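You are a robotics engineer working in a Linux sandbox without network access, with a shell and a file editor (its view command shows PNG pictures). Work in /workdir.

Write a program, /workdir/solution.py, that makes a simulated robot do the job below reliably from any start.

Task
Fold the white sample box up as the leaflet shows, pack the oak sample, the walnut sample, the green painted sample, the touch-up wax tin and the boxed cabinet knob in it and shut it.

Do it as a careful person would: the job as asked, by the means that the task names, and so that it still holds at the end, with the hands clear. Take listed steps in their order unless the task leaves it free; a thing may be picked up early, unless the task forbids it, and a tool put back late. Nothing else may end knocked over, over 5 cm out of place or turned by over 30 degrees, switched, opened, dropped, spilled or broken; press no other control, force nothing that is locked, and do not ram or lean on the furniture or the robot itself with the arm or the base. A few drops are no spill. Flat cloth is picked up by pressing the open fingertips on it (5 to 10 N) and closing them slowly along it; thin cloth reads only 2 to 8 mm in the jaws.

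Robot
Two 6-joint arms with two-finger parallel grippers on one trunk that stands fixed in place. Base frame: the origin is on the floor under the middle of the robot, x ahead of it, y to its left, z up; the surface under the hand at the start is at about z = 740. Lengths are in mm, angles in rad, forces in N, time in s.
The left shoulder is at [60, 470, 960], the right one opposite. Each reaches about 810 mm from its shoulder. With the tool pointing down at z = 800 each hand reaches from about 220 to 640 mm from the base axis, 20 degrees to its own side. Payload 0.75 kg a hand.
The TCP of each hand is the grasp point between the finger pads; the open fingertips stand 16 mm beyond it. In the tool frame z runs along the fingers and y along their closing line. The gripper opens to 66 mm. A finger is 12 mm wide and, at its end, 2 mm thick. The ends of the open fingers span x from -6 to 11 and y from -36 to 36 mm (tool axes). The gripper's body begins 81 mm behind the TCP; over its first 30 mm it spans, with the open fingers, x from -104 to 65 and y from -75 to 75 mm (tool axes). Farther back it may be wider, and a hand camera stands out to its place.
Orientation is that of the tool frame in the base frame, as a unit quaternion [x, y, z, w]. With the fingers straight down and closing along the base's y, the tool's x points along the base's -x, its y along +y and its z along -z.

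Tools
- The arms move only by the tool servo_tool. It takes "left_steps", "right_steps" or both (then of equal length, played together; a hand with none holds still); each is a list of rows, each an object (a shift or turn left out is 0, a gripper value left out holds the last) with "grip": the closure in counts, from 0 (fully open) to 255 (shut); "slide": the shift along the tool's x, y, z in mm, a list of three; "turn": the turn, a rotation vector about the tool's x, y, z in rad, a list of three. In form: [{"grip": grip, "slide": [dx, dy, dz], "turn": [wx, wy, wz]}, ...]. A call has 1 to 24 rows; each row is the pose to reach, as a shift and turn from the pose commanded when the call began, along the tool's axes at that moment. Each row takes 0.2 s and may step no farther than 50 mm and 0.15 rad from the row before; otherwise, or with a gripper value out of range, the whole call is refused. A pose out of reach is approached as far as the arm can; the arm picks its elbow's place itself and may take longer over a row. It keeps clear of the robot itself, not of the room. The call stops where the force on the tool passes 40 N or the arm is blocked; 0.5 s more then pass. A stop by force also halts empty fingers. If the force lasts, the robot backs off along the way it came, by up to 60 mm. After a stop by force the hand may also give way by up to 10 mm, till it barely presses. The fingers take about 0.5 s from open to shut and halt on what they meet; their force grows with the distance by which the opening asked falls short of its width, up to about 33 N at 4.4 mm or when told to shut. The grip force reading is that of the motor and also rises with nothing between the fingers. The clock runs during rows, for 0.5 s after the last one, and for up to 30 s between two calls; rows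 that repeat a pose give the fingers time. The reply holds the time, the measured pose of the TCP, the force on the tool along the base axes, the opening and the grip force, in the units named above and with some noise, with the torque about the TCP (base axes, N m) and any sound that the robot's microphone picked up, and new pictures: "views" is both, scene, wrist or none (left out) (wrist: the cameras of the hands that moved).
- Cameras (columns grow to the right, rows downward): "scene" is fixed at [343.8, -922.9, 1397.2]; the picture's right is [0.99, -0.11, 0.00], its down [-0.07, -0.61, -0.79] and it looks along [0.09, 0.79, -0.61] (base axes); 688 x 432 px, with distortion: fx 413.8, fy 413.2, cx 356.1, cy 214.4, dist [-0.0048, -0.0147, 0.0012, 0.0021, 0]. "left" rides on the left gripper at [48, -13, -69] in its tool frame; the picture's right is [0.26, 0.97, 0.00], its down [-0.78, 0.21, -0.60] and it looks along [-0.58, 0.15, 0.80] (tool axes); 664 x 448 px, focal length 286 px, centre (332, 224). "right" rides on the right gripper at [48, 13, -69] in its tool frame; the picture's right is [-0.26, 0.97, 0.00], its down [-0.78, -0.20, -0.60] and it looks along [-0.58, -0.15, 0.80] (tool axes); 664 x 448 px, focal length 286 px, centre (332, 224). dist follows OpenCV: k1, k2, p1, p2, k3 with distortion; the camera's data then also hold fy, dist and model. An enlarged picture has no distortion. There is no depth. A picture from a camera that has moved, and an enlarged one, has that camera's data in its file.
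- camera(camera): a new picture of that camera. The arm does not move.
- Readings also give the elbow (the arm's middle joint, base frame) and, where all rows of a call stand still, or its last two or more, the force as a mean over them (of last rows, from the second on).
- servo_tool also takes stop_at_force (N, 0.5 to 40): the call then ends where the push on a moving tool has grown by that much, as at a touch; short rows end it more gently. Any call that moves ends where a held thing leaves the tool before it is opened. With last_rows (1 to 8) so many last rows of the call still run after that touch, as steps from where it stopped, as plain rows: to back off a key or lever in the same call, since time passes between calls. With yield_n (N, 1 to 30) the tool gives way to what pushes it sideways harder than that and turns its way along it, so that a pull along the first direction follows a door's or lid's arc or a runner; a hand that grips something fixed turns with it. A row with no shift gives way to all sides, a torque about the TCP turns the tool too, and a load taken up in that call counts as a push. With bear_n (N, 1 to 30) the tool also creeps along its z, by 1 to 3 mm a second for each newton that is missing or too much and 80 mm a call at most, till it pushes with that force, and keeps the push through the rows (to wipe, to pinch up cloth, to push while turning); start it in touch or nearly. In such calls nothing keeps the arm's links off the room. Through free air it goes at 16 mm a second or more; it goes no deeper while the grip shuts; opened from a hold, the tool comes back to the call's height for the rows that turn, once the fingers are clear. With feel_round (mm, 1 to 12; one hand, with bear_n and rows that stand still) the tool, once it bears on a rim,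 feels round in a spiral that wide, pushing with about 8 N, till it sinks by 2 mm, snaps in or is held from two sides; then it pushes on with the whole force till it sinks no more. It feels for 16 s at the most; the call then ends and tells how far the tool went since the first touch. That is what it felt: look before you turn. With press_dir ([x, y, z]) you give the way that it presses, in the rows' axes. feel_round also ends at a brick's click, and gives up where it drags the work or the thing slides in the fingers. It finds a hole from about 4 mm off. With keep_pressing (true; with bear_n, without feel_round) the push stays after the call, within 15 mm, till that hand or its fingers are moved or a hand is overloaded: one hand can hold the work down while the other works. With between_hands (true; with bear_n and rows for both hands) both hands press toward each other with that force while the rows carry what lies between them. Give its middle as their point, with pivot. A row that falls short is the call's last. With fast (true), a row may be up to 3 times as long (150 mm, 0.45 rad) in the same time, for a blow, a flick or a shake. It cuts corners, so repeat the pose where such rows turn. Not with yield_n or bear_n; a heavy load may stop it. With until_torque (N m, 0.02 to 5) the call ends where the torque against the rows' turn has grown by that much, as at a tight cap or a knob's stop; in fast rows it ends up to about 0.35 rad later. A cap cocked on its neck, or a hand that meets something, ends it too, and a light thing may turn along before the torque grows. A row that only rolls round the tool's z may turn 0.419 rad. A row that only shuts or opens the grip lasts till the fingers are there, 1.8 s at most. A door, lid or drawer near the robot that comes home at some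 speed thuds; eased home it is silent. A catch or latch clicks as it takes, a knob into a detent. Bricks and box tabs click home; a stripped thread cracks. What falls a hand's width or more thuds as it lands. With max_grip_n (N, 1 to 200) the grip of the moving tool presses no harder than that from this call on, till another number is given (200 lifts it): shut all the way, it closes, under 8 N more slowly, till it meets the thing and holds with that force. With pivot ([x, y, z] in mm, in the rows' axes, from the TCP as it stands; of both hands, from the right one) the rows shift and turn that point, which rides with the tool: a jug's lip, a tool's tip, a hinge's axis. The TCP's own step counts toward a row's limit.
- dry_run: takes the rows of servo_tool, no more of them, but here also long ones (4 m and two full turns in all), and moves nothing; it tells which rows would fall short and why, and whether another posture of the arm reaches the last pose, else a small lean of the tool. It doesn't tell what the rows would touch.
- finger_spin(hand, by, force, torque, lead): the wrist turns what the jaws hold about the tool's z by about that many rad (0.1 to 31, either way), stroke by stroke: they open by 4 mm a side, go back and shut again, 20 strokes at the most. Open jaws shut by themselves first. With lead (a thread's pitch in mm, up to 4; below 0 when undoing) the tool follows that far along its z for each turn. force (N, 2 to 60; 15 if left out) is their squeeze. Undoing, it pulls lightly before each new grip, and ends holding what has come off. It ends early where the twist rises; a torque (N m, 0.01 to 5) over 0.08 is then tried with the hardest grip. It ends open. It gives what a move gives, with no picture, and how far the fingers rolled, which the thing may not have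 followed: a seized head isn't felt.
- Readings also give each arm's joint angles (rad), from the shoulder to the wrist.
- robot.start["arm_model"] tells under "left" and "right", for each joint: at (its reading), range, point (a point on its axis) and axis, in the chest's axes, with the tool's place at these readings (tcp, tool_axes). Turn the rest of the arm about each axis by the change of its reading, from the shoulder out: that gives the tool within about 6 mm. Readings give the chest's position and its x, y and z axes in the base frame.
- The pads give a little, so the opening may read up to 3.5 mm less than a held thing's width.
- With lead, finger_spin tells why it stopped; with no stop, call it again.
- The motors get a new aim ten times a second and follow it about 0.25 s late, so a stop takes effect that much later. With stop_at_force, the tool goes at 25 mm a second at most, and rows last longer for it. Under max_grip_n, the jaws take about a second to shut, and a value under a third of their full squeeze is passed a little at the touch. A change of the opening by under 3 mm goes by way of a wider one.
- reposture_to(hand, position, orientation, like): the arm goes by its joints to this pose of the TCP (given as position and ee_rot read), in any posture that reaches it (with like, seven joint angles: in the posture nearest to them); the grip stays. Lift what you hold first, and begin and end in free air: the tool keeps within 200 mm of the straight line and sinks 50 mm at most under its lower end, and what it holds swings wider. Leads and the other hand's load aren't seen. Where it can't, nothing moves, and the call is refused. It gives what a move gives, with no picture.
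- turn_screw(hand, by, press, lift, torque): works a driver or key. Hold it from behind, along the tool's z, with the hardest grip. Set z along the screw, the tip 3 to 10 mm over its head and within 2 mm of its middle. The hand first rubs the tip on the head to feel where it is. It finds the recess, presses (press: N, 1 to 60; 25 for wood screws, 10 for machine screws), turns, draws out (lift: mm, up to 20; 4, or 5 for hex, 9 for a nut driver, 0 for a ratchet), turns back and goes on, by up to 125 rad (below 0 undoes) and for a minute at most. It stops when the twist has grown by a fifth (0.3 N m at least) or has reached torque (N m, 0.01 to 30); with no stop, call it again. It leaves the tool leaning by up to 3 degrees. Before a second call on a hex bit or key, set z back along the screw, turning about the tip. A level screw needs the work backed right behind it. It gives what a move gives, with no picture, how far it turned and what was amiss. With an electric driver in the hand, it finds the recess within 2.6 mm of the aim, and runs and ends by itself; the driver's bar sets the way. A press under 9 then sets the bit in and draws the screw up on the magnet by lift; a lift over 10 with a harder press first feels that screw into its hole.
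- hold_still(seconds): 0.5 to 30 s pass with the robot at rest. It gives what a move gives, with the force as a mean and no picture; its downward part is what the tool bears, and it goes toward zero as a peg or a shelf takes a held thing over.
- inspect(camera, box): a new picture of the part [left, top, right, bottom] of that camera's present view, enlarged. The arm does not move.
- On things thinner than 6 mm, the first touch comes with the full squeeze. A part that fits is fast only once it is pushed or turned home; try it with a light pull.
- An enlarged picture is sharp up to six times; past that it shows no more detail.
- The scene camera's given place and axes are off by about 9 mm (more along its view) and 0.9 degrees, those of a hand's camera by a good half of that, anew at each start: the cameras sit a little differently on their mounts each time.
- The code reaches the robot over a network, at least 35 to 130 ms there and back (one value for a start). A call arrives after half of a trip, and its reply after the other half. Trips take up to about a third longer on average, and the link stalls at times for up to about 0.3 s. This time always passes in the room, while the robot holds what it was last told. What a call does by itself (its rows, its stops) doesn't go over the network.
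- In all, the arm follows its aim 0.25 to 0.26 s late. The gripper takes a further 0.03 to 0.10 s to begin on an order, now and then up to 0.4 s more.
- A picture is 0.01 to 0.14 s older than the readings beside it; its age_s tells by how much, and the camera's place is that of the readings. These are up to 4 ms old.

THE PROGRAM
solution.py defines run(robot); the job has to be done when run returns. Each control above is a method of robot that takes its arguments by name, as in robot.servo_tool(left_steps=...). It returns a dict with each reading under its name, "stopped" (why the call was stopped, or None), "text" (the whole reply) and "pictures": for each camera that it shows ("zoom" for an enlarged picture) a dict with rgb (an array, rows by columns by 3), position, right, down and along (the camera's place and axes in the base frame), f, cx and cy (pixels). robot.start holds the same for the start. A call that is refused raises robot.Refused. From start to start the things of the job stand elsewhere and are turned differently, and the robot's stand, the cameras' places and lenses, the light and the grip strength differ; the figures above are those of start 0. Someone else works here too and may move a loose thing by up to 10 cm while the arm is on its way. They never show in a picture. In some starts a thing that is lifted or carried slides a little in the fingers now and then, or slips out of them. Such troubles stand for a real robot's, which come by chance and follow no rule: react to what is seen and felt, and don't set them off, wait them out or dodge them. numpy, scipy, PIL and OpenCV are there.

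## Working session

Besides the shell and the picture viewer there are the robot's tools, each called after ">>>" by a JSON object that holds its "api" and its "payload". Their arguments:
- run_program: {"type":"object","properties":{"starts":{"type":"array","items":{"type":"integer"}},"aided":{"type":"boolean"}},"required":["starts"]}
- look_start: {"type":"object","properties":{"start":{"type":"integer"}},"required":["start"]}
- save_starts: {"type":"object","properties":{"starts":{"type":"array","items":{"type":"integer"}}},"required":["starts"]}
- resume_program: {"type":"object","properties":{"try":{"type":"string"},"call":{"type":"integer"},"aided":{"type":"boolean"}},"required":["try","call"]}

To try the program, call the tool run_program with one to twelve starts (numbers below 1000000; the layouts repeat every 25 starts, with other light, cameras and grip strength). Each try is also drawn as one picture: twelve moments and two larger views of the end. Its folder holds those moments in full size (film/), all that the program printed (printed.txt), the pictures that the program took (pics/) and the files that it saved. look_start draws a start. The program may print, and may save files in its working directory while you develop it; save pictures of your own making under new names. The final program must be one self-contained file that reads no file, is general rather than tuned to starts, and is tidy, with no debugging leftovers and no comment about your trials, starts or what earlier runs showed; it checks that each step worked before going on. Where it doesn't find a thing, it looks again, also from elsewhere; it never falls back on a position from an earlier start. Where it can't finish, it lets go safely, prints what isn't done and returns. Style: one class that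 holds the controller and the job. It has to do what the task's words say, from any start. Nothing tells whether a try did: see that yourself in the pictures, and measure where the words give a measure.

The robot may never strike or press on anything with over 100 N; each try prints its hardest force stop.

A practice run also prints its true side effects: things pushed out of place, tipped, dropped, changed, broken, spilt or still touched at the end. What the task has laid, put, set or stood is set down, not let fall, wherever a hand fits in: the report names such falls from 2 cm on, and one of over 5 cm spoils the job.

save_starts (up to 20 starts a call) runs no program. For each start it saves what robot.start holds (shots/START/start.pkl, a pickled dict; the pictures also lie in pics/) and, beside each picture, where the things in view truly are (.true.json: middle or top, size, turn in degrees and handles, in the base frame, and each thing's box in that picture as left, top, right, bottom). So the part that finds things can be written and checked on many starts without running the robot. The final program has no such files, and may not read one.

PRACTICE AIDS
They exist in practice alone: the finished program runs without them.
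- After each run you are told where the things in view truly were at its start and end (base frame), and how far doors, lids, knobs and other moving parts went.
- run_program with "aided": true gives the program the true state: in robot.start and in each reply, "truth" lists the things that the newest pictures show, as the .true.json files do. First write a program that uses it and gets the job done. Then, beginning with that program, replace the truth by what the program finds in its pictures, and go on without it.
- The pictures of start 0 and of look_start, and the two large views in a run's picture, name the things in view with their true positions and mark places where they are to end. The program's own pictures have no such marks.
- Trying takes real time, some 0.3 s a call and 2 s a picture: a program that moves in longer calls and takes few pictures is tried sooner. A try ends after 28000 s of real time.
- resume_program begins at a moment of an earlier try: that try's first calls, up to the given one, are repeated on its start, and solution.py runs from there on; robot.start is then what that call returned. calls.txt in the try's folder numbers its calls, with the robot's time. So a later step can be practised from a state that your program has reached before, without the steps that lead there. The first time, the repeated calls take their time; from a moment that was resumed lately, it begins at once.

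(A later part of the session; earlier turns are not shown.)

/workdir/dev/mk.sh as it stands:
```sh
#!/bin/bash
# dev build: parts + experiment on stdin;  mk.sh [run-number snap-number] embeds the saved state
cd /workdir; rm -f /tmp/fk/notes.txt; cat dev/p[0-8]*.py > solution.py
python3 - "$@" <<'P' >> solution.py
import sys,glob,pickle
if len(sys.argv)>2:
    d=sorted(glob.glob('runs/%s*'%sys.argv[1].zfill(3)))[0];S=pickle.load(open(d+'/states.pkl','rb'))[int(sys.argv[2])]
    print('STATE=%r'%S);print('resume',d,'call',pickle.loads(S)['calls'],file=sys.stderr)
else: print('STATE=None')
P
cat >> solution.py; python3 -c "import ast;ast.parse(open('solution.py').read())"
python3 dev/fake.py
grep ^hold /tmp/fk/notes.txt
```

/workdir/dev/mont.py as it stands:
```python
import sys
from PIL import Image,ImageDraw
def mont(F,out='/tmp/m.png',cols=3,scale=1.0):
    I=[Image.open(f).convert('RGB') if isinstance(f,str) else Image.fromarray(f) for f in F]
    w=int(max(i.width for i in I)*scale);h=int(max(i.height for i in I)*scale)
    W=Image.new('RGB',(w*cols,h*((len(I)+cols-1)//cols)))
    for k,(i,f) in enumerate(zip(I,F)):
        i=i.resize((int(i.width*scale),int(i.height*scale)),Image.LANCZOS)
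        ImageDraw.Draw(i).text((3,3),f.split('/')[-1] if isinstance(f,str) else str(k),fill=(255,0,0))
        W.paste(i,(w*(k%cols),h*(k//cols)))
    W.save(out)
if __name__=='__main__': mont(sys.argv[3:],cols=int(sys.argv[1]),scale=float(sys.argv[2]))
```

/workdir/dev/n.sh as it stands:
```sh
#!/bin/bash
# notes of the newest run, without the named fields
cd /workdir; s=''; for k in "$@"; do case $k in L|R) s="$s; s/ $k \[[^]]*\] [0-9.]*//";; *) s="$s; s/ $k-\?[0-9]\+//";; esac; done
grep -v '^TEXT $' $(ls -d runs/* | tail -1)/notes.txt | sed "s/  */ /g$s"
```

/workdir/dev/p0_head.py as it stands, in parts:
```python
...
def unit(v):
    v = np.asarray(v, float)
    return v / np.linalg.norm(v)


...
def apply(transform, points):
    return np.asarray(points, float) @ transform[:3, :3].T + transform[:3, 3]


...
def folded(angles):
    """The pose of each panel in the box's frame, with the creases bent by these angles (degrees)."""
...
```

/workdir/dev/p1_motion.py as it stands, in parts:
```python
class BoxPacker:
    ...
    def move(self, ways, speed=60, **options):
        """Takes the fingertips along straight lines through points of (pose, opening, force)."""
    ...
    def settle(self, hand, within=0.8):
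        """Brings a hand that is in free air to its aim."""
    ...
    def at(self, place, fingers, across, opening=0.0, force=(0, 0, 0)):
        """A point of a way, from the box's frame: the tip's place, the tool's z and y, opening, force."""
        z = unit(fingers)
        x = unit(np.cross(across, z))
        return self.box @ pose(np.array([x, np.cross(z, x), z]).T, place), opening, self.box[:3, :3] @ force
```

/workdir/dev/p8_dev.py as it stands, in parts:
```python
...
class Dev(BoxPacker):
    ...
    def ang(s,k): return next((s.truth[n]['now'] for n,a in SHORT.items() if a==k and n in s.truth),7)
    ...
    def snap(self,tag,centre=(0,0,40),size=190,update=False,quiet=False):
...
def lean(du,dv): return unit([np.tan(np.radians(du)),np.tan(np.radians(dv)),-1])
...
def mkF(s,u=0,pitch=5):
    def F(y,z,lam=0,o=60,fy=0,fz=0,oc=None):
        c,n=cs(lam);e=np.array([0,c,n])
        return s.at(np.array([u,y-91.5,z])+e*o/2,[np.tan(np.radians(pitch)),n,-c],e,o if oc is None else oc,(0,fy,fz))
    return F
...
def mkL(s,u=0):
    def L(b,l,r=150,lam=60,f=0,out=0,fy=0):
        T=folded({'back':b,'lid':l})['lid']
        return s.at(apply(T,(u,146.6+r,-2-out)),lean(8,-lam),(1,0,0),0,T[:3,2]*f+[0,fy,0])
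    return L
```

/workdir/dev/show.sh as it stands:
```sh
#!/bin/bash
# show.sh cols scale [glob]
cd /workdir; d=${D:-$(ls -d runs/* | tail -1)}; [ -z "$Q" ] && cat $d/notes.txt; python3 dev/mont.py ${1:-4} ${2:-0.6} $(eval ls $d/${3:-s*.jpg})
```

```bash
cd /workdir; dev/n.sh LS RS LFE RFE LBE RBE FW WT IW | cut -c1-220 | tail -32; Q=1 dev/show.sh 4 0.6 's0[67]*.jpg'; ls runs/060_start13
```

```text
hold right margin 21 score 31 (-50, 190) [ 0.7 0.4 -1. ] [-0.8 -0.5 0. ]
54 grip t363 L [ 19.9 345.1 0.7] 50.2 R [-37.9 185.1 4.6] 1.6 | [[411, -155, 742], -4, 0] LW122 RW101
55 piv t366 L [ 20. 341.2 13.7] 48.4 R [-37.7 185. 4.5] 1.6 | [[411, -155, 742], -4, 0] LW122 RW101 FLAP34
56 rel t369 L [ 19.9 350.5 4.9] 65.8 R [-37.9 184.9 4.7] 1.6 | [[410, -155, 742], -5, 0] LW122 RW101 FLAP12
57 top t378 L [ 17.2 276.2 40. ] 60.1 R [-37.6 181.1 4.5] 1.8 | [[409, -156, 742], -5, 0] LW122 RW101 FLAP110
58 rel t380 L [ 19.8 323.9 79.6] 59.7 R [-37.6 181.2 4.4] 1.8 | [[409, -156, 742], -5, 0] LW122 RW101 FLAP63
59 tow t397 L [-75.6 374. 286.9] 59.7 R [ -1.8 -88.1 83.7] 29.5 | [[388, -36, 741], 0, 0]
60 put t413 L [-75.9 375.6 286.4] 59.7 R [-58.5 -22.9 82.8] 52.0 | [[387, -37, 741], 0, 0]
{'walnut sample': ([674.0, -273.0, 749.0], -25.0), 'green painted sample': ([477.0, -297.0, 749.0], 20.0), 'touch-up wax tin': ([464.0, 543.0, 750.0], -27.0), 'boxed cabinet knob': ([399.0, 433.0, 752.0], 70.0)}
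61 put t433 L [-77.2 376.5 286.6] 59.7 R [ 59.6 -23.7 83.8] 52.0 | [[390, -38, 741], 0, 0]
{'walnut sample': ([449.0, -62.0, 752.0], 90.0), 'green painted sample': ([477.0, -297.0, 749.0], 20.0), 'touch-up wax tin': ([464.0, 543.0, 750.0], -27.0), 'boxed cabinet knob': ([399.0, 433.0, 752.0], 70.0)}
62 put t449 L [-75.9 378.5 286.8] 59.7 R [ -1.5 -21.8 82.5] 52.0 | [[390, -38, 741], 0, 0]
{'walnut sample': ([451.0, -62.0, 752.0], 90.0), 'green painted sample': ([389.0, -59.0, 752.0], 90.0), 'touch-up wax tin': ([464.0, 543.0, 750.0], -27.0), 'boxed cabinet knob': ([399.0, 433.0, 752.0], 70.0)}
63 put t469 L [27.8 48.6 81.2] 50.1 R [ -71.2 -306.2 287.8] 52.0 | [[390, -38, 741], 0, 0]
{'walnut sample': ([451.0, -62.0, 752.0], 90.0), 'green painted sample': ([388.0, -63.0, 752.0], 89.0), 'touch-up wax tin': ([464.0, 543.0, 750.0], -27.0), 'boxed cabinet knob': ([418.0, 11.0, 755.0], 0.0)}
64 put t491 L [-51.5 49. 82.2] 57.1 R [ -71.5 -307.1 287.8] 52.0 | [[390, -38, 741], 0, 0]
{'walnut sample': ([451.0, -62.0, 752.0], 90.0), 'green painted sample': ([388.0, -63.0, 752.0], 89.0), 'touch-up wax tin': ([338.0, 8.0, 753.0], -126.0), 'boxed cabinet knob': ([418.0, 11.0, 755.0], 0.0)}
65 up t509 L [ 1.9 194.2 223.8] 2.2 R [ -0.2 -89. 28.6] 8.4 | [[390, -39, 743], 0, 1] LID12 RW101 FLAP55
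66 rel t512 L [ 0.1 299. 171.1] 36.1 R [ -0.1 -88.9 28.6] 8.4 | [[390, -38, 741], 0, 0] LID-1 RW101 FLAP63
67 88 t523 L [ -1.6 76.4 201.5] 0.0 R [ 0.6 -88.1 28.6] 8.4 | [[390, -39, 742], 0, 0] LID9 LW101 RW101 FLAP63
68 stop t526 L [ -1.2 75.5 201.9] 0.0 R [ -0.4 -97.5 29.6] 0.0 | [[390, -39, 741], 0, 0] LID9 LW101 RW101 FLAP63
69 l68 t532 L [ 0.7 -51.1 120.4] 0.0 R [ 0.9 -97. 29.6] 0.0 | [[390, -42, 741], 1, 0] LID66 LW101 RW101 FLAP63
calls.txt
film
film.png
log.pkl
notes.txt
pics
printed.txt
s054_grip.jpg
s055_piv.jpg
s056_rel.jpg
s057_top.jpg
s058_rel.jpg
s059_tow.jpg
s060_put.jpg
s061_put.jpg
s062_put.jpg
s063_put.jpg
s064_put.jpg
s065_up.jpg
s066_rel.jpg
s067_88.jpg
s068_stop.jpg
s069_l68.jpg
solution.py
states.pkl
```

View /tmp/m.png

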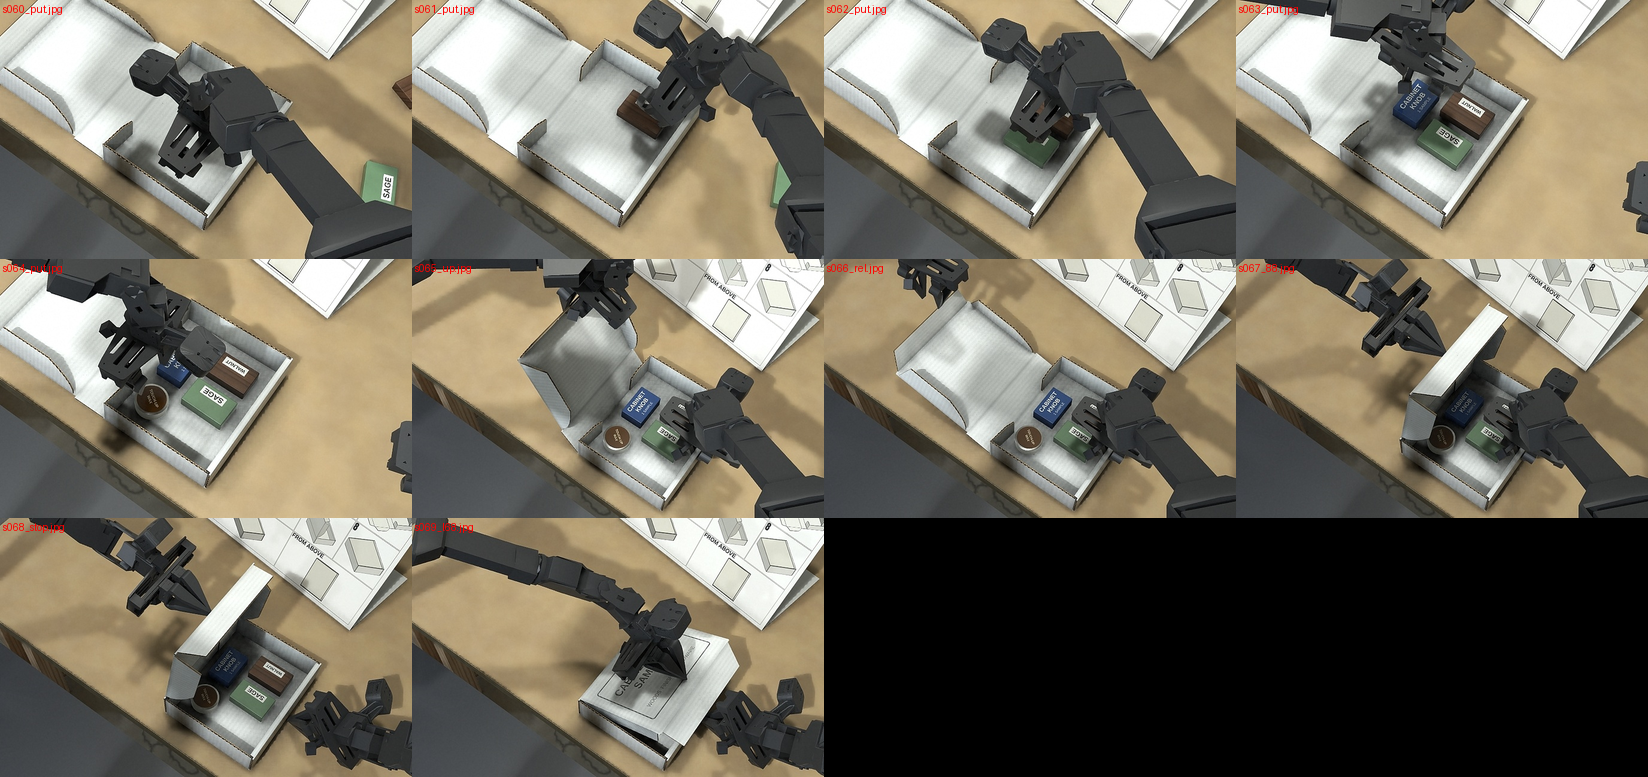

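```bash
cd /workdir; tail -3 runs/060_start13/calls.txt; dev/mk.sh 60 69 <<'E'
def run(robot):
    s=Dev(robot);F=mkF(s,0);L=mkL(s);C=((0,0,70),190)
    s.move({'left':[L(90,50,155,lam=55),L(90,30,155,lam=55),L(90,20,150,lam=55,out=10)]},speed=100);s.snap('free',*C,update=True)
    S=lambda v,z,f=0,fy=0:s.at((0,v,z),lean(5,-20),(1,0,0),20,(0,-fy,-f))
    def K(l,f,r=34,out=0,N=0):
        T=folded({'back':90,'lid':l,'flap':f})['flap'];p=apply(T,(0,319.7+r,-out));d=unit(np.array([0,91.5,40])-p)*N
        return F(p[1]+91.5,p[2],62,0,d[1],d[2])
    l=s.ang('LID')
    s.move({'left':[S(125,110),S(108,8)],'right':[F(-50,60,55,0),K(l,63,out=25)]},speed=100);s.settle('left');s.settle('right')
    s.move({'left':[S(100,4),S(99,2),S(99,2,16)]});s.snap('stop',*C,update=True)
    s.move({'right':[K(l,63),K(l+3,70,N=1),K(l+8,80,N=3)]},speed=40);s.snap('k80',*C)
    s.move({'right':[K(62,92,N=5),K(66,102,N=6)]},speed=40);s.snap('k102',*C)
E
```

```text
267 529.0 s servo_tool
268 532.5 s hold_still
269 532.5 s inspect
fake ok
snap:hands/slab/low resume runs/060_start13 call 269
```

>>> {"api": "resume_program", "payload": {"try": "060_start13", "call": 269, "aided": true}}

```text
start 13: the program crashed; ended at 540 s after 6 calls; force stops 1, the hardest at 45 N; side effects: sample box lid is still touched; sample box flap is still touched; picture: runs/061_start13/film.png
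truly, at the start (base frame, mm): white sample box middle [402.0, -26.0, 741.0], turned 0.0 degrees; oak sample middle [318.0, -321.0, 749.0], turned 34.0 degrees; white sample box inside top [402.0, -24.0, 743.0], turned 0.0 degrees; walnut sample middle [674.0, -273.0, 749.0], turned -25.0 degrees; green painted sample middle [477.0, -297.0, 749.0], turned 20.0 degrees; touch-up wax tin middle [464.0, 543.0, 750.0], turned -27.0 degrees; boxed cabinet knob middle [399.0, 433.0, 752.0], turned 70.0 degrees; white sample box left front ear middle [263.0, -143.0, 741.0], turned to -0.0 degrees (shut 90.0, open 0.0); white sample box front wall middle [402.0, -145.0, 741.0], turned to -0.0 degrees (shut 90.0, open 0.0); white sample box wall top middle [402.0, -176.0, 741.0], turned to -0.0 degrees (shut 90.0, open 0.0); white sample box lid middle [402.0, 208.0, 741.0], turned to 0.0 degrees (shut 90.0, open 0.0); white sample box inner wall middle [402.0, -206.0, 741.0], turned to -0.0 degrees (shut 90.0, open 0.0); white sample box left lid wing middle [274.0, 211.0, 741.0], turned to 0.0 degrees (shut 90.0, open 0.0); white sample box left side middle [263.0, -26.0, 741.0], turned to 0.0 degrees (shut 90.0, open 0.0); white sample box back wall middle [402.0, 94.0, 741.0], turned to -0.0 degrees (shut 90.0, open 0.0); white sample box lid flap middle [402.0, 317.0, 741.0], turned to 0.0 degrees (shut 90.0, open 0.0)
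truly, at the end (base frame, mm): white sample box middle [401.0, -88.0, 741.0], turned 1.0 degrees; oak sample middle [334.0, -390.0, 749.0], turned 34.0 degrees; white sample box inside top [401.0, -87.0, 743.0], turned 1.0 degrees; walnut sample middle [462.0, -111.0, 752.0], turned 91.0 degrees; green painted sample middle [399.0, -113.0, 752.0], turned 90.0 degrees; touch-up wax tin middle [348.0, -44.0, 753.0], turned -124.0 degrees; boxed cabinet knob middle [428.0, -39.0, 755.0], turned 2.0 degrees; white sample box lid middle [397.0, 45.0, 827.0], turned to 99.1 degrees (shut 90.0, open 0.0); white sample box back wall middle [398.0, 31.0, 741.0], turned to -0.0 degrees (shut 90.0, open 0.0); white sample box right back ear middle [481.0, 3.0, 770.0], turned to 88.4 degrees (shut 90.0, open 0.0); white sample box left back ear middle [316.0, -5.0, 769.0], turned to 96.5 degrees (shut 90.0, open 0.0); white sample box right lid wing middle [501.0, 26.0, 827.0], turned to 101.0 degrees (shut 90.0, open 0.0); white sample box left lid wing middle [295.0, 20.0, 827.0], turned to 100.8 degrees (shut 90.0, open 0.0); white sample box lid flap middle [398.0, 8.0, 912.0], turned to 82.7 degrees (shut 90.0, open 0.0); white sample box wall top middle [403.0, -177.0, 797.0], turned to 85.4 degrees (shut 90.0, open 0.0); white sample box inner wall middle [403.0, -173.0, 770.0], turned to 93.8 degrees (shut 90.0, open 0.0)
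truly, parts that move: white sample box left front ear turns from 90 (shut) to 0 (open) degrees: -0 at the start, -0 to 89.6 on the way, 89.6 at the end; white sample box front wall turns from 90 (shut) to 0 (open) degrees: -0 at the start, -0 to 90.2 on the way, 89.5 at the end; white sample box wall top turns from 90 (shut) to 0 (open) degrees: -0 at the start, -0 to 85.4 on the way, 85.4 at the end; white sample box lid turns from 90 (shut) to 0 (open) degrees: 0 at the start, -1.1 to 99.7 on the way, 99.1 at the end; white sample box inner wall turns from 90 (shut) to 0 (open) degrees: -0 at the start, -0 to 96.5 on the way, 93.8 at the end; white sample box left lid wing turns from 90 (shut) to 0 (open) degrees: 0 at the start, 0 to 122.3 on the way, 100.8 at the end; white sample box left side turns from 90 (shut) to 0 (open) degrees: 0 at the start, 0 to 90.2 on the way, 90.2 at the end; white sample box back wall turns from 90 (shut) to 0 (open) degrees: -0 at the start, -0.2 to -0 on the way, -0 at the end
Traceback (most recent call last):
  File "solution.py", line 639, in run
    s.move({'left':[S(125,110),S(108,8)],'right':[F(-50,60,55,0),K(l,63,out=25)]},speed=100);s.settle('left');s.settle('right')
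                                                                                             ~~~~~~~~^^^^^^^^
  File "solution.py", line 322, in settle
    self.play({hand: [(self.aim[hand], self.opening[hand], self.push[hand])]})
    ~~~~~~~~~^^^^^^^^^^^^^^^^^^^^^^^^^^^^^^^^^^^^^^^^^^^^^^^^^^^^^^^^^^^^^^^^^
  File "solution.py", line 440, in play
    if s.fails>0: raise Unfinished('stops')
                  ^^^^^^^^^^^^^^^^^^^^^^^^^
<run_path>.Unfinished: stops
```

```bash
cd /workdir; dev/n.sh LS RS LFE RFE LBE RBE FW WT IW | cut -c1-220; Q=1 dev/show.sh 2 1
```

```text
70 free t534 L [ 1.3 53.1 202.9] 0.0 R [ -0.1 -93.8 29.6] 0.0 | [[390, -42, 741], 1, 0] LID46 LW101 RW101 FLAP62
TEXT stops so far: 1, the hardest at 45 N stopped in row 1 (left hand): the force on the tool passed its limit at 45 N (the readings are from after the stop); the commanded pose is now the measured one (array([ 13.8, 101
```

View /tmp/m.png

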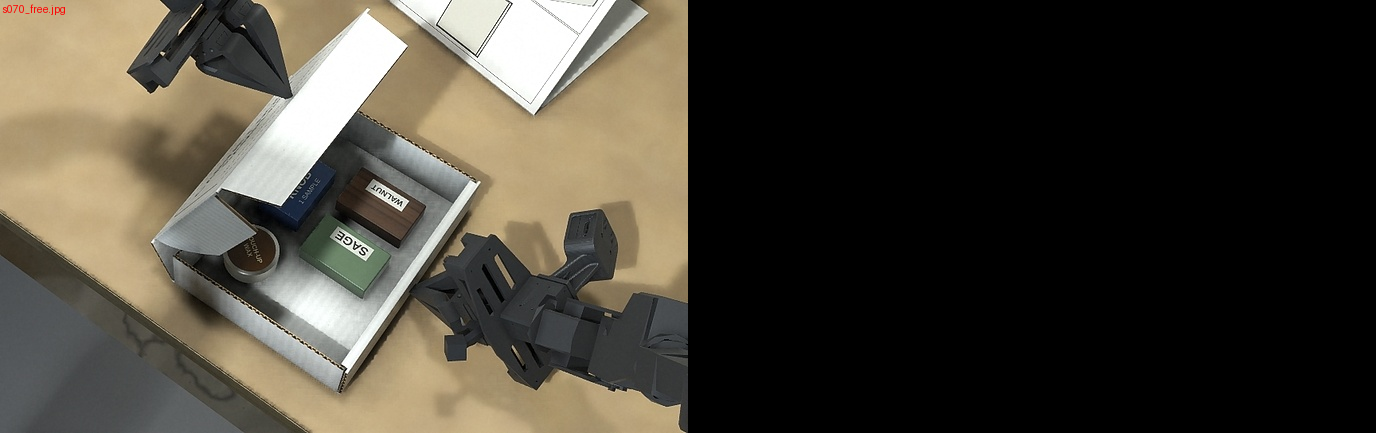

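```bash
cd /workdir; cat >> dev/p8_dev.py <<'E'
def mkK(s):
    F=mkF(s,0)
    def K(l,f,r=34,out=0,N=0,lam=62):
        T=folded({'back':90,'lid':l,'flap':f})['flap'];p=apply(T,(0,319.7+r,-out));d=unit(np.array([0,91.5,50])-p)*N
        return F(p[1]+91.5,p[2],lam,0,d[1],d[2])
    return K
E
dev/mk.sh 60 69 <<'E'
def run(robot):
    s=Dev(robot);F=mkF(s,0);L=mkL(s);K=mkK(s);C=((0,0,70),190)
    s.move({'left':[L(90,60,110,lam=50,f=1.5),L(90,60,55,lam=45,f=3)]},speed=80);s.snap('r55',*C,update=True)
    s.move({'right':[F(-50,60,55,0),K(60,63,out=25)]},speed=100);s.settle('right');s.snap('pre',*C,update=True)
    s.move({'right':[K(60,63),K(61,70,N=1),K(63,80,N=2)],'left':[L(90,l,55,lam=45,f=3,fy=-y) for l,y in((60,0),(61,0),(63,.5))]},speed=40);s.snap('k80',*C)
    s.move({'right':[K(65,92,N=3.5),K(67,102,N=4.5)],'left':[L(90,l,55,lam=45,f=3,fy=-y) for l,y in((65,1.5),(67,2))]},speed=40);s.snap('k102',*C)
    s.move({'right':[K(72,102,N=4.5),K(76,101,r=32,N=4.5)],'left':[L(90,l,55,lam=45,f=3,fy=-y) for l,y in((72,2),(76,2))]},speed=40);s.snap('k76',*C)
    s.move({'right':[K(77,95,r=28,N=2),K(77,90,r=28,out=25)],'left':[L(90,l,55,lam=45,f=f,fy=-y) for l,y,f in((78,0,4),(84,0,6))]},speed=40);s.snap('k84',*C)
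E
```

```text
fake ok
snap:hands/slab/low resume runs/060_start13 call 269
```

>>> {"api": "resume_program", "payload": {"try": "060_start13", "call": 269, "aided": true}}

```text
start 13: the program ran to its end; ended at 543 s after 13 calls; force stops 0; side effects: sample box lid is still touched; picture: runs/062_start13/film.png
truly, at the start (base frame, mm): white sample box middle [402.0, -26.0, 741.0], turned 0.0 degrees; oak sample middle [318.0, -321.0, 749.0], turned 34.0 degrees; white sample box inside top [402.0, -24.0, 743.0], turned 0.0 degrees; walnut sample middle [674.0, -273.0, 749.0], turned -25.0 degrees; green painted sample middle [477.0, -297.0, 749.0], turned 20.0 degrees; touch-up wax tin middle [464.0, 543.0, 750.0], turned -27.0 degrees; boxed cabinet knob middle [399.0, 433.0, 752.0], turned 70.0 degrees; white sample box left front ear middle [263.0, -143.0, 741.0], turned to -0.0 degrees (shut 90.0, open 0.0); white sample box front wall middle [402.0, -145.0, 741.0], turned to -0.0 degrees (shut 90.0, open 0.0); white sample box wall top middle [402.0, -176.0, 741.0], turned to -0.0 degrees (shut 90.0, open 0.0); white sample box lid middle [402.0, 208.0, 741.0], turned to 0.0 degrees (shut 90.0, open 0.0); white sample box inner wall middle [402.0, -206.0, 741.0], turned to -0.0 degrees (shut 90.0, open 0.0); white sample box left lid wing middle [274.0, 211.0, 741.0], turned to 0.0 degrees (shut 90.0, open 0.0); white sample box left side middle [263.0, -26.0, 741.0], turned to 0.0 degrees (shut 90.0, open 0.0); white sample box back wall middle [402.0, 94.0, 741.0], turned to -0.0 degrees (shut 90.0, open 0.0); white sample box lid flap middle [402.0, 317.0, 741.0], turned to 0.0 degrees (shut 90.0, open 0.0)
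truly, at the end (base frame, mm): white sample box middle [389.0, -39.0, 741.0], turned 0.0 degrees; oak sample middle [334.0, -390.0, 749.0], turned 34.0 degrees; white sample box lid middle [389.0, -32.0, 803.0], turned to 88.2 degrees (shut 90.0, open 0.0); white sample box wall top middle [388.0, -128.0, 797.0], turned to 85.4 degrees (shut 90.0, open 0.0); white sample box lid flap middle [388.0, -119.0, 787.0], turned to 90.5 degrees (shut 90.0, open 0.0); white sample box front wall middle [388.0, -131.0, 769.0], turned to 89.5 degrees (shut 90.0, open 0.0); white sample box inner wall middle [388.0, -124.0, 770.0], turned to 93.8 degrees (shut 90.0, open 0.0); white sample box back wall middle [389.0, 54.0, 769.0], turned to 87.4 degrees (shut 90.0, open 0.0); white sample box left front ear middle [306.0, -128.0, 769.0], turned to 89.6 degrees (shut 90.0, open 0.0); white sample box left lid wing middle [285.0, -36.0, 782.0], turned to 100.4 degrees (shut 90.0, open 0.0); white sample box right lid wing middle [492.0, -37.0, 782.0], turned to 100.4 degrees (shut 90.0, open 0.0); white sample box left side middle [277.0, -39.0, 769.0], turned to 90.2 degrees (shut 90.0, open 0.0); white sample box right side middle [501.0, -40.0, 769.0], turned to 89.0 degrees (shut 90.0, open 0.0); leaflet middle [769.0, 57.0, 873.0], turned -101.0 degrees
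truly, parts that move: white sample box left front ear turns from 90 (shut) to 0 (open) degrees: -0 at the start, -0 to 89.6 on the way, 89.6 at the end; white sample box front wall turns from 90 (shut) to 0 (open) degrees: -0 at the start, -0 to 89.5 on the way, 89.5 at the end; white sample box wall top turns from 90 (shut) to 0 (open) degrees: -0 at the start, -0 to 85.4 on the way, 85.4 at the end; white sample box lid turns from 90 (shut) to 0 (open) degrees: 0 at the start, 0 to 88.2 on the way, 88.2 at the end; white sample box inner wall turns from 90 (shut) to 0 (open) degrees: -0 at the start, -0 to 93.8 on the way, 93.8 at the end; white sample box left lid wing turns from 90 (shut) to 0 (open) degrees: 0 at the start, 0 to 100.9 on the way, 100.4 at the end; white sample box left side turns from 90 (shut) to 0 (open) degrees: 0 at the start, 0 to 90.2 on the way, 90.2 at the end; white sample box back wall turns from 90 (shut) to 0 (open) degrees: -0 at the start, -0 to 87.4 on the way, 87.4 at the end
```

```bash
cd /workdir; dev/n.sh LS RS LFE RFE LBE RBE FW WT IW | cut -c1-220; Q=1 dev/show.sh 3 .8
```

```text
70 r55 t534 L [-5.7 41.3 88.4] 0.0 R [ -0.1 -93.8 29.6] 0.0 | [[390, -40, 741], 1, 0] BW85 LID68 LW101 RW101 FLAP62
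71 pre t537 L [-5.3 40.8 88. ] 0.0 R [ -0.2 -101.7 146.3] 0.0 | [[390, -40, 741], 1, 0] BW85 LID67 LW101 RW101 FLAP62
72 k80 t539 L [-4.4 40.4 86.3] 0.0 R [ -1.1 -83. 109.8] 0.0 | [[390, -40, 741], 1, 0] BW85 LID69 LW101 RW101 FLAP73
73 k102 t540 L [-4.5 38.3 83.4] 0.0 R [ -2. -72.1 92.2] 0.0 | [[390, -40, 741], 1, 0] BW86 LID72 LW101 FLAP102
74 k76 t542 L [-4.9 35.3 75.6] 0.0 R [ -4. -73. 67.9] 0.0 | [[389, -39, 741], 0, 0] BW87 LID80 LW101 RW101 FLAP105
75 k84 t543 L [-4.8 33.2 66.4] 0.0 R [ -0.7 -108.5 73.6] 0.0 | [[389, -39, 741], 0, 0] BW87 LID88 LW100 RW100 FLAP90
```

View /tmp/m.png

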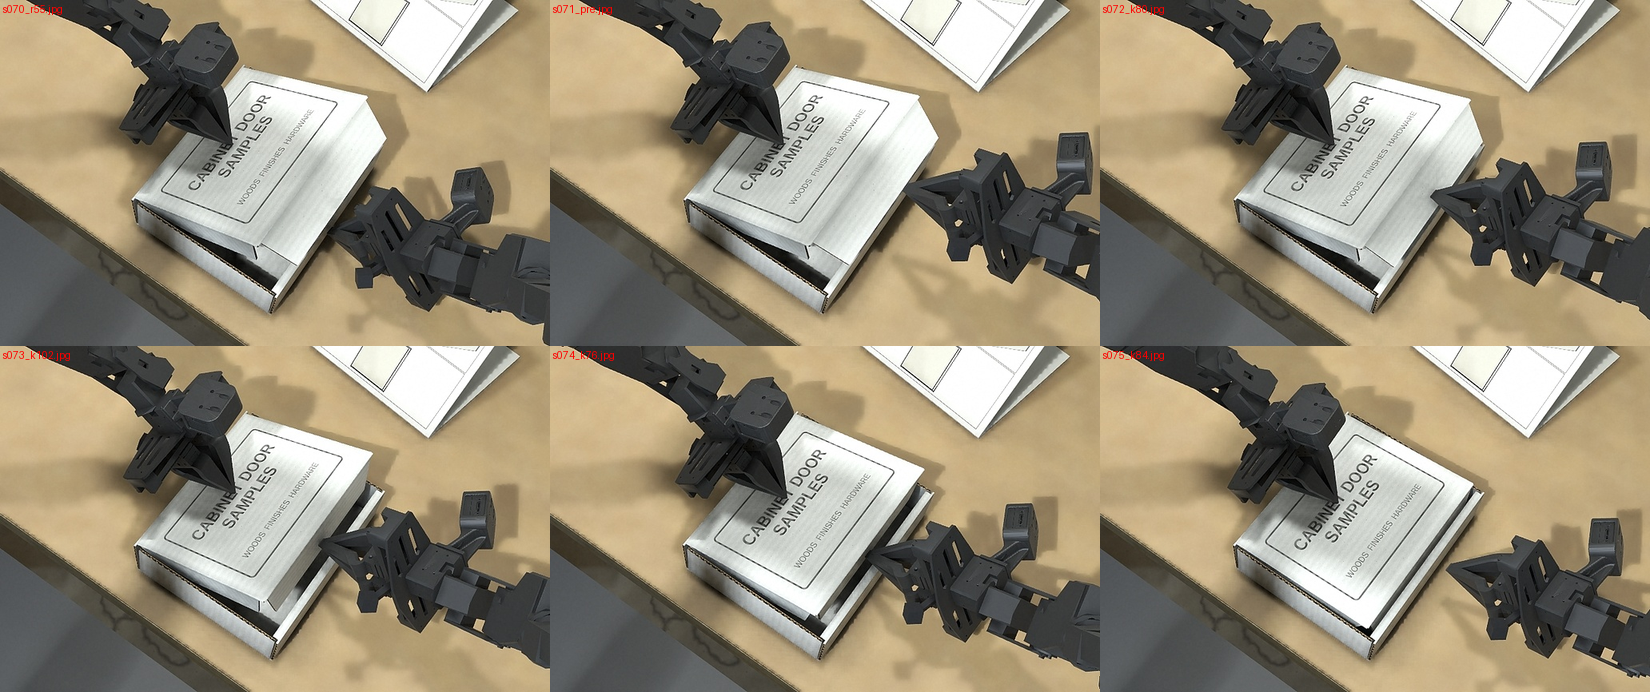

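```bash
cd /workdir; dev/mk.sh 62 75 <<'E'
def run(robot):
    s=Dev(robot);F=mkF(s,0);L=mkL(s);K=mkK(s);C=((0,0,70),190)
    s.move({'right':[F(-10,100,40,0),F(25,95,30,0),F(25,60,30,0,0,-3),F(25,58,30,0,0,-5)]},speed=60);s.snap('press',*C)
    s.reading=s.robot.hold_still(seconds=5);s.snap('held',*C)
    s.move({'left':[L(90,90,55,lam=45),L(90,90,55,lam=45,out=80)]});s.snap('left',*C)
    s.move({'right':[F(25,58,30,0),F(25,150,30,0)]});s.snap('free',*C)
    s.reading=s.robot.hold_still(seconds=10);s.snap('10',*C)
    s.reading=s.robot.hold_still(seconds=30);s.snap('40',*C)
E
```

```text
fake ok
snap:hands/slab/low resume runs/062_start13 call 282
```

>>> {"api": "resume_program", "payload": {"try": "062_start13", "call": 282, "aided": true}}

```text
start 13: the program ran to its end; ended at 598 s after 12 calls; force stops 0; side effects: none; picture: runs/063_start13/film.png
truly, at the start (base frame, mm): white sample box middle [402.0, -26.0, 741.0], turned 0.0 degrees; oak sample middle [318.0, -321.0, 749.0], turned 34.0 degrees; white sample box inside top [402.0, -24.0, 743.0], turned 0.0 degrees; walnut sample middle [674.0, -273.0, 749.0], turned -25.0 degrees; green painted sample middle [477.0, -297.0, 749.0], turned 20.0 degrees; touch-up wax tin middle [464.0, 543.0, 750.0], turned -27.0 degrees; boxed cabinet knob middle [399.0, 433.0, 752.0], turned 70.0 degrees; white sample box left front ear middle [263.0, -143.0, 741.0], turned to -0.0 degrees (shut 90.0, open 0.0); white sample box front wall middle [402.0, -145.0, 741.0], turned to -0.0 degrees (shut 90.0, open 0.0); white sample box wall top middle [402.0, -176.0, 741.0], turned to -0.0 degrees (shut 90.0, open 0.0); white sample box lid middle [402.0, 208.0, 741.0], turned to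 0.0 degrees (shut 90.0, open 0.0); white sample box inner wall middle [402.0, -206.0, 741.0], turned to -0.0 degrees (shut 90.0, open 0.0); white sample box left lid wing middle [274.0, 211.0, 741.0], turned to 0.0 degrees (shut 90.0, open 0.0); white sample box left side middle [263.0, -26.0, 741.0], turned to 0.0 degrees (shut 90.0, open 0.0); white sample box back wall middle [402.0, 94.0, 741.0], turned to -0.0 degrees (shut 90.0, open 0.0); white sample box lid flap middle [402.0, 317.0, 741.0], turned to 0.0 degrees (shut 90.0, open 0.0)
truly, at the end (base frame, mm): white sample box middle [388.0, -39.0, 741.0], turned 0.0 degrees; oak sample middle [334.0, -390.0, 749.0], turned 34.0 degrees; white sample box lid middle [388.0, -32.0, 794.0], turned to 94.0 degrees (shut 90.0, open 0.0); white sample box wall top middle [388.0, -128.0, 797.0], turned to 85.7 degrees (shut 90.0, open 0.0); white sample box inner wall middle [388.0, -124.0, 770.0], turned to 93.7 degrees (shut 90.0, open 0.0); white sample box back wall middle [389.0, 54.0, 769.0], turned to 87.9 degrees (shut 90.0, open 0.0); white sample box front wall middle [388.0, -131.0, 769.0], turned to 89.5 degrees (shut 90.0, open 0.0); white sample box lid flap middle [388.0, -119.0, 768.0], turned to 85.7 degrees (shut 90.0, open 0.0); white sample box left front ear middle [306.0, -127.0, 769.0], turned to 89.6 degrees (shut 90.0, open 0.0); white sample box left lid wing middle [285.0, -35.0, 772.0], turned to 100.3 degrees (shut 90.0, open 0.0); white sample box right lid wing middle [492.0, -35.0, 772.0], turned to 100.3 degrees (shut 90.0, open 0.0); white sample box left side middle [277.0, -39.0, 769.0], turned to 90.2 degrees (shut 90.0, open 0.0); white sample box right side middle [500.0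, -39.0, 769.0], turned to 89.6 degrees (shut 90.0, open 0.0); leaflet middle [769.0, 57.0, 873.0], turned -101.0 degrees
truly, parts that move: white sample box left front ear turns from 90 (shut) to 0 (open) degrees: -0 at the start, -0 to 89.6 on the way, 89.6 at the end; white sample box front wall turns from 90 (shut) to 0 (open) degrees: -0 at the start, -0 to 89.5 on the way, 89.5 at the end; white sample box wall top turns from 90 (shut) to 0 (open) degrees: -0 at the start, -0 to 85.7 on the way, 85.7 at the end; white sample box lid turns from 90 (shut) to 0 (open) degrees: 0 at the start, 0 to 94 on the way, 94 at the end; white sample box inner wall turns from 90 (shut) to 0 (open) degrees: -0 at the start, -0 to 93.8 on the way, 93.7 at the end; white sample box left lid wing turns from 90 (shut) to 0 (open) degrees: 0 at the start, 0 to 100.9 on the way, 100.3 at the end; white sample box left side turns from 90 (shut) to 0 (open) degrees: 0 at the start, 0 to 90.2 on the way, 90.2 at the end; white sample box back wall turns from 90 (shut) to 0 (open) degrees: -0 at the start, -0 to 90.5 on the way, 87.9 at the end
```

```bash
cd /workdir; dev/n.sh LS RS LFE RFE LBE RBE FW WT IW | cut -c1-220; Q=1 dev/show.sh 3 .8
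```

```text
76 press t546 L [-5.1 34. 61.5] 0.0 R [ -2.3 -67.5 54.5] 0.0 | [[388, -39, 741], 0, 0] BW88 LID94 LW100 FLAP86
77 held t552 L [-4.7 34.4 60.8] 0.0 R [ -2.4 -67.7 53.5] 0.0 | [[388, -39, 741], 0, 0] BW88 LID94 LW100 FLAP86
78 left t554 L [ -2.5 35.2 139.3] 0.0 R [ -2.4 -67.8 53.5] 0.0 | [[388, -39, 741], 0, 0] BW88 LID94 LW100 RW100 FLAP86
79 free t556 L [ -2.3 34.8 140.9] 0.0 R [ -0.5 -66.1 150.1] 0.0 | [[388, -39, 741], 0, 0] BW88 LID94 LW100 RW100 FLAP86
80 10 t567 L [ -1. 34.1 144.6] 0.0 R [ 0.9 -65.3 154. ] 0.0 | [[388, -39, 741], 0, 0] BW88 LID94 LW100 RW100 FLAP86
81 40 t598 L [ 0.3 33.3 149.2] 0.0 R [ 2.6 -64.4 158.1] 0.0 | [[388, -39, 741], 0, 0] BW88 LID94 LW100 RW100 FLAP86
```

View /tmp/m.png

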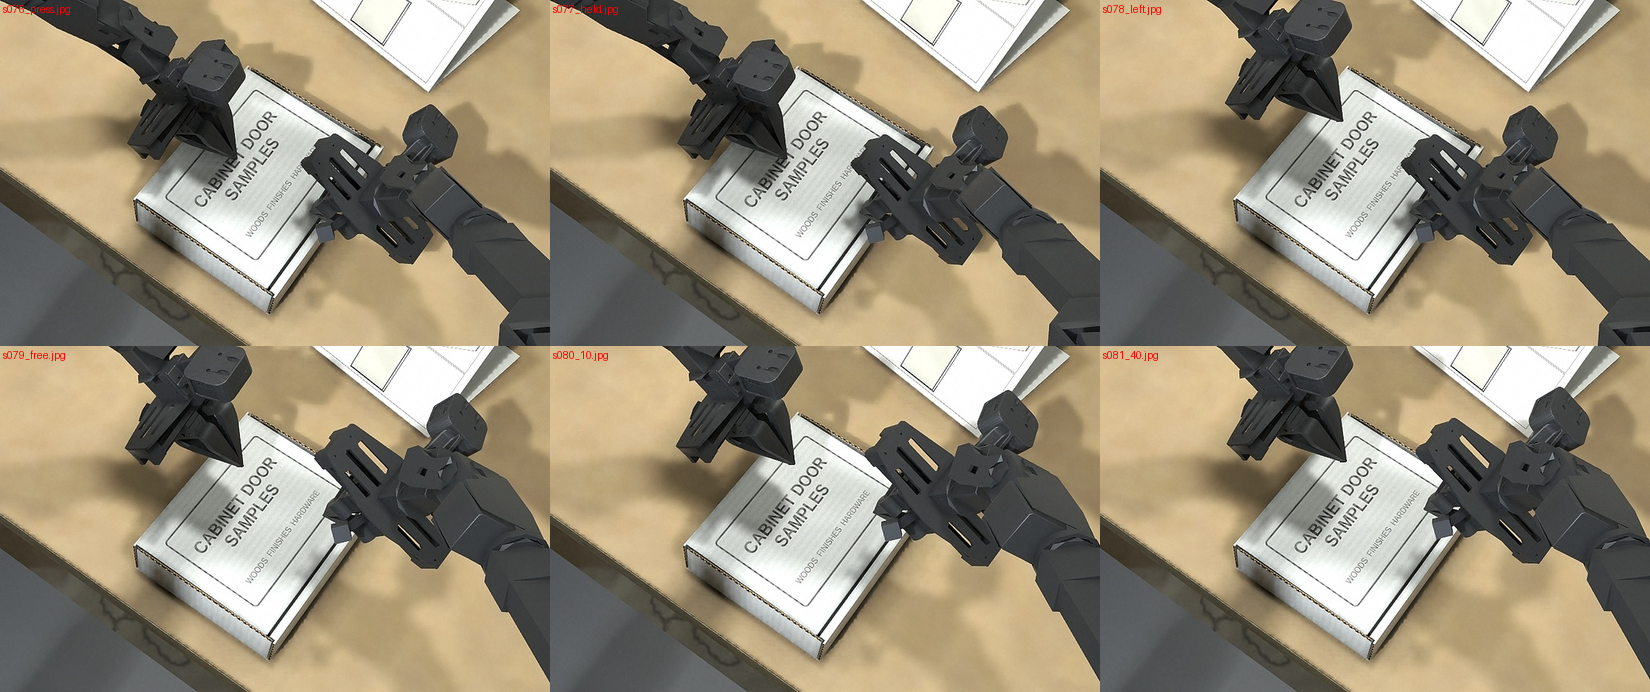

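```bash
cd /workdir; cat dev/mont.py dev/vis0.py; cat /tmp/e.py; ls shots/0 shots/0/pics; python3 dev/mont.py 5 0.56 $(for i in $(seq 0 24); do ls shots/$i/pics/*scene.png; done)
```

```text
import sys
from PIL import Image,ImageDraw
def mont(F,out='/tmp/m.png',cols=3,scale=1.0):
    I=[Image.open(f).convert('RGB') if isinstance(f,str) else Image.fromarray(f) for f in F]
    w=int(max(i.width for i in I)*scale);h=int(max(i.height for i in I)*scale)
    W=Image.new('RGB',(w*cols,h*((len(I)+cols-1)//cols)))
    for k,(i,f) in enumerate(zip(I,F)):
        i=i.resize((int(i.width*scale),int(i.height*scale)),Image.LANCZOS)
        ImageDraw.Draw(i).text((3,3),f.split('/')[-1] if isinstance(f,str) else str(k),fill=(255,0,0))
        W.paste(i,(w*(k%cols),h*(k//cols)))
    W.save(out)
if __name__=='__main__': mont(sys.argv[3:],cols=int(sys.argv[1]),scale=float(sys.argv[2]))
exec(open('/workdir/dev/lib0.py').read());exec(open('/workdir/dev/kin.py').read())
import cv2,sys
sys.path.insert(0,'/workdir/dev')
from mont import mont
HALF=np.array([(0,-206),(44,-206),(46,-209.3),(77,-209.3),(79,-206),(105.5,-206),(109,-153.5),(109,-146.5),(113,-146.5),(113,-91.5),(114.5,-91.5),(114.5,-148),(154.5,-148),(164.5,-128),(164.5,-90),(166.5,-90),(166.5,90),(164.5,90),(164.5,128),(154.5,148),(114.5,148),(114.5,90),(111.5,90),(111.5,146.5),(108.5,146.5),(108.5,152),(120,157),(131,167),(141,181),(154.5,207),(154.5,297),(108.5,314.5),(108.5,320),(102.5,321),(91,368),(0,368)],float)
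SLOT=np.array([(43,-87.2),(43,-82),(80,-82),(80,-87.2)],float)
def outline(half=HALF,slot=SLOT,step=5):
    P=[];N=[];I=[];F=[]
    segs=[(half[i],half[i+1]) for i in range(len(half)-1)]+[(slot[i],slot[(i+1)%4]) for i in range(4)]
    for k,(a,b) in enumerate(segs):
        L=np.linalg.norm(b-a)
        if L<4.5: continue
        n=max(1,int(L/step));d=(b-a)/L
        for t in (np.arange(n)+.5)/n:
            for s in(1,-1):
                p=a+(b-a)*t;P.append([s*p[0],p[1],3]);N.append([s*d[1],-d[0],0]);I.append(k);F.append(t)
    return np.array(P),np.array(N),np.array(I),np.array(F)
def camT(p): 
    R=np.array([p['right'],p['down'],p['along']]).T;u,_,v=np.linalg.svd(R);return T_(u@v,p['position'])
def proj(C,p,X):
    Y=(X-C[:3,3])@C[:3,:3];z=np.maximum(Y[...,2],1)
    return np.stack([Y[...,0]/z*p['f']+p['cx']-.5,Y[...,1]/z*p['f']+p['cy']-.5],-1)
def samp(im,xy): return cv2.remap(im,xy[...,0].astype('f4'),xy[...,1].astype('f4'),cv2.INTER_LINEAR,borderMode=cv2.BORDER_REPLICATE)
def edges(p,C,X,N,mask,rng):
    im=p['rgb'].astype('f4');H,W=mask.shape
    x=proj(C,p,X);t=proj(C,p,X+np.cross(N,[0,0,1]))-x;o=proj(C,p,X+N)-x
    n=np.stack([t[:,1],-t[:,0]],-1);n/=np.linalg.norm(n,axis=1,keepdims=True)+1e-9;n*=np.sign((n*o).sum(1))[:,None]
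    s=np.arange(-rng-3,rng+3.01,.5);xy=x[:,None]+n[:,None]*s[None,:,None]
    tt=np.stack([n[:,1],-n[:,0]],-1)[:,None]
    v=sum(samp(im,xy+k*tt) for k in(-1.5,0,1.5))/3
    bad=(samp(mask.astype('f4'),xy)>0)|(xy[...,0]<1)|(xy[...,0]>W-2)|(xy[...,1]<1)|(xy[...,1]>H-2)
    B=v[...,2]+8;ratio=B/(v[...,0]+8)
    g=(B[:,4:-8]-B[:,8:-4])/B[:,1:-11]
    ok=(ratio[:,:-12]>.72)&~bad[:,:-12]&~bad[:,12:]&(B[:,1:-11]>60)
    sc=np.where(ok,np.minimum(g,1),0)*(1-.4*np.abs(s[6:-6])/rng)
    k=np.clip(sc.argmax(1),1,sc.shape[1]-2);i=np.arange(len(X))
    d=(B[:,5:-7]-B[:,7:-5])
    for _ in range(3):
        k=np.clip(k+np.stack([d[i,k-1],d[i,k],d[i,k+1]]).argmax(0)-1,1,sc.shape[1]-2)
    a,b,c=d[i,k-1],d[i,k],d[i,k+1];off=s[6:-6][k]+.5*np.clip((a-c)/(2*(a-2*b+c)-1e-6),-1,1)
    good=(sc.max(1)>.2)&~bad[:,len(s)//2]&((X-C[:3,3])@C[:3,2]>20)
    return good,x+n*off[:,None],n
def pert(C,d,c): 
    R=rv(d[:3]);return T_(R@C[:3,:3],R@(C[:3,3]-c)+c+d[3:])
def fitcam(p,C0,c,X,N,mask):
    d=np.zeros(6);sig=np.array([.06]*3+[8]*3)
    for rng in(35,35,25,25,15,15,8,8,4,3,3):
        good,y,n=edges(p,pert(C0,d,c),X,N,mask,rng)
        f=lambda d:((proj(pert(C0,d,c),p,X[good])-y[good])*n[good]).sum(1)
        for it in range(4):
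            r=f(d);J=np.stack([(f(d+np.eye(6)[k]*sig*1e-3)-r)*1e3 for k in range(6)],1)
            s=rng/6;w=1/(1+(r/s)**2)/s**2/3
            A=J.T@(J*w[:,None])+np.eye(6)
            d=d-sig*np.linalg.solve(A,J.T@(w*r)+d/sig)
    return d,np.sqrt(np.diag(np.linalg.inv(A)))*sig,good,y,n,f(d)
def blankT(s):
    c,a=pickle.load(open('/workdir/dev/blankposes.pkl','rb'))[s%25];return T_(Rz(a),[*c,740])
def measT(r,h): return T_(Rot.from_quat(r[h+'_ee_rot']).as_matrix(),r[h+'_position'])
exec(open('/workdir/dev/vis0.py').read())
from scipy.optimize import least_squares
np.set_printoptions(precision=2)
out=pickle.load(open('/tmp/fits.pkl','rb'))
H=HALF.copy();H[26:30]=[(120.1,156.6),(131.3,166.6),(141.6,180.6),(154.5,205.3)]
P,N,I,F=outline();P[I==len(HALF)]+=N[I==len(HALF)]*.53;P[I==len(HALF)+2]+=N[I==len(HALF)+2]*.21;P[I==28]+=N[I==28]*.8;P[I==27]+=N[I==27]*.5
cal={}
for (s,h),V in out.items():
    B=blankT(s);X=P@B[:3,:3].T+B[:3,3]
    for v in V:
        T=measT(v['r'],h);v['q']=ik(h,T);v['M']=np.linalg.inv(T)@v['C0'];v['k']=np.abs(v['res'])<1.5
    M=np.mean([v['M'] for v in V],0)
    def model(v,x): return pert(fk(h,v['q']+x[:6]),x[6:12],SH[h])@T_(rv(x[12:15]),x[15:18])@M
    sig=np.array([.05]*6+[.005]*3+[3]*3+[.01]*3+[4]*3)
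    def f(z): return np.concatenate([((proj(model(v,z*sig),v['p'],X[v['good']])-v['y'][v['good']])*v['n'][v['good']]).sum(1)[v['k']] for v in V]+[z*2])
    for k in range(2):
      o=least_squares(f,np.zeros(18),loss='soft_l1');x=o.x*sig
      print(s,h,'rms %.2f'%np.sqrt(np.mean(o.fun**2)),np.degrees(x[:9]),x[9:12],np.degrees(x[12:15]),x[15:],(T_(rv(x[12:15]),x[15:18])@M)[:3,3])
      if k==0: cal[s,h]=x
      sig[6:12]=0
    print(repr(M.round(4).tolist()))
pickle.dump(cal,open('dev/cal0.pkl','wb'))
shots/0:
pics
start.pkl

shots/0/pics:
000_left.json
000_left.png
000_left.true.json
000_right.json
000_right.png
000_right.true.json
000_scene.json
000_scene.png
000_scene.true.json
```

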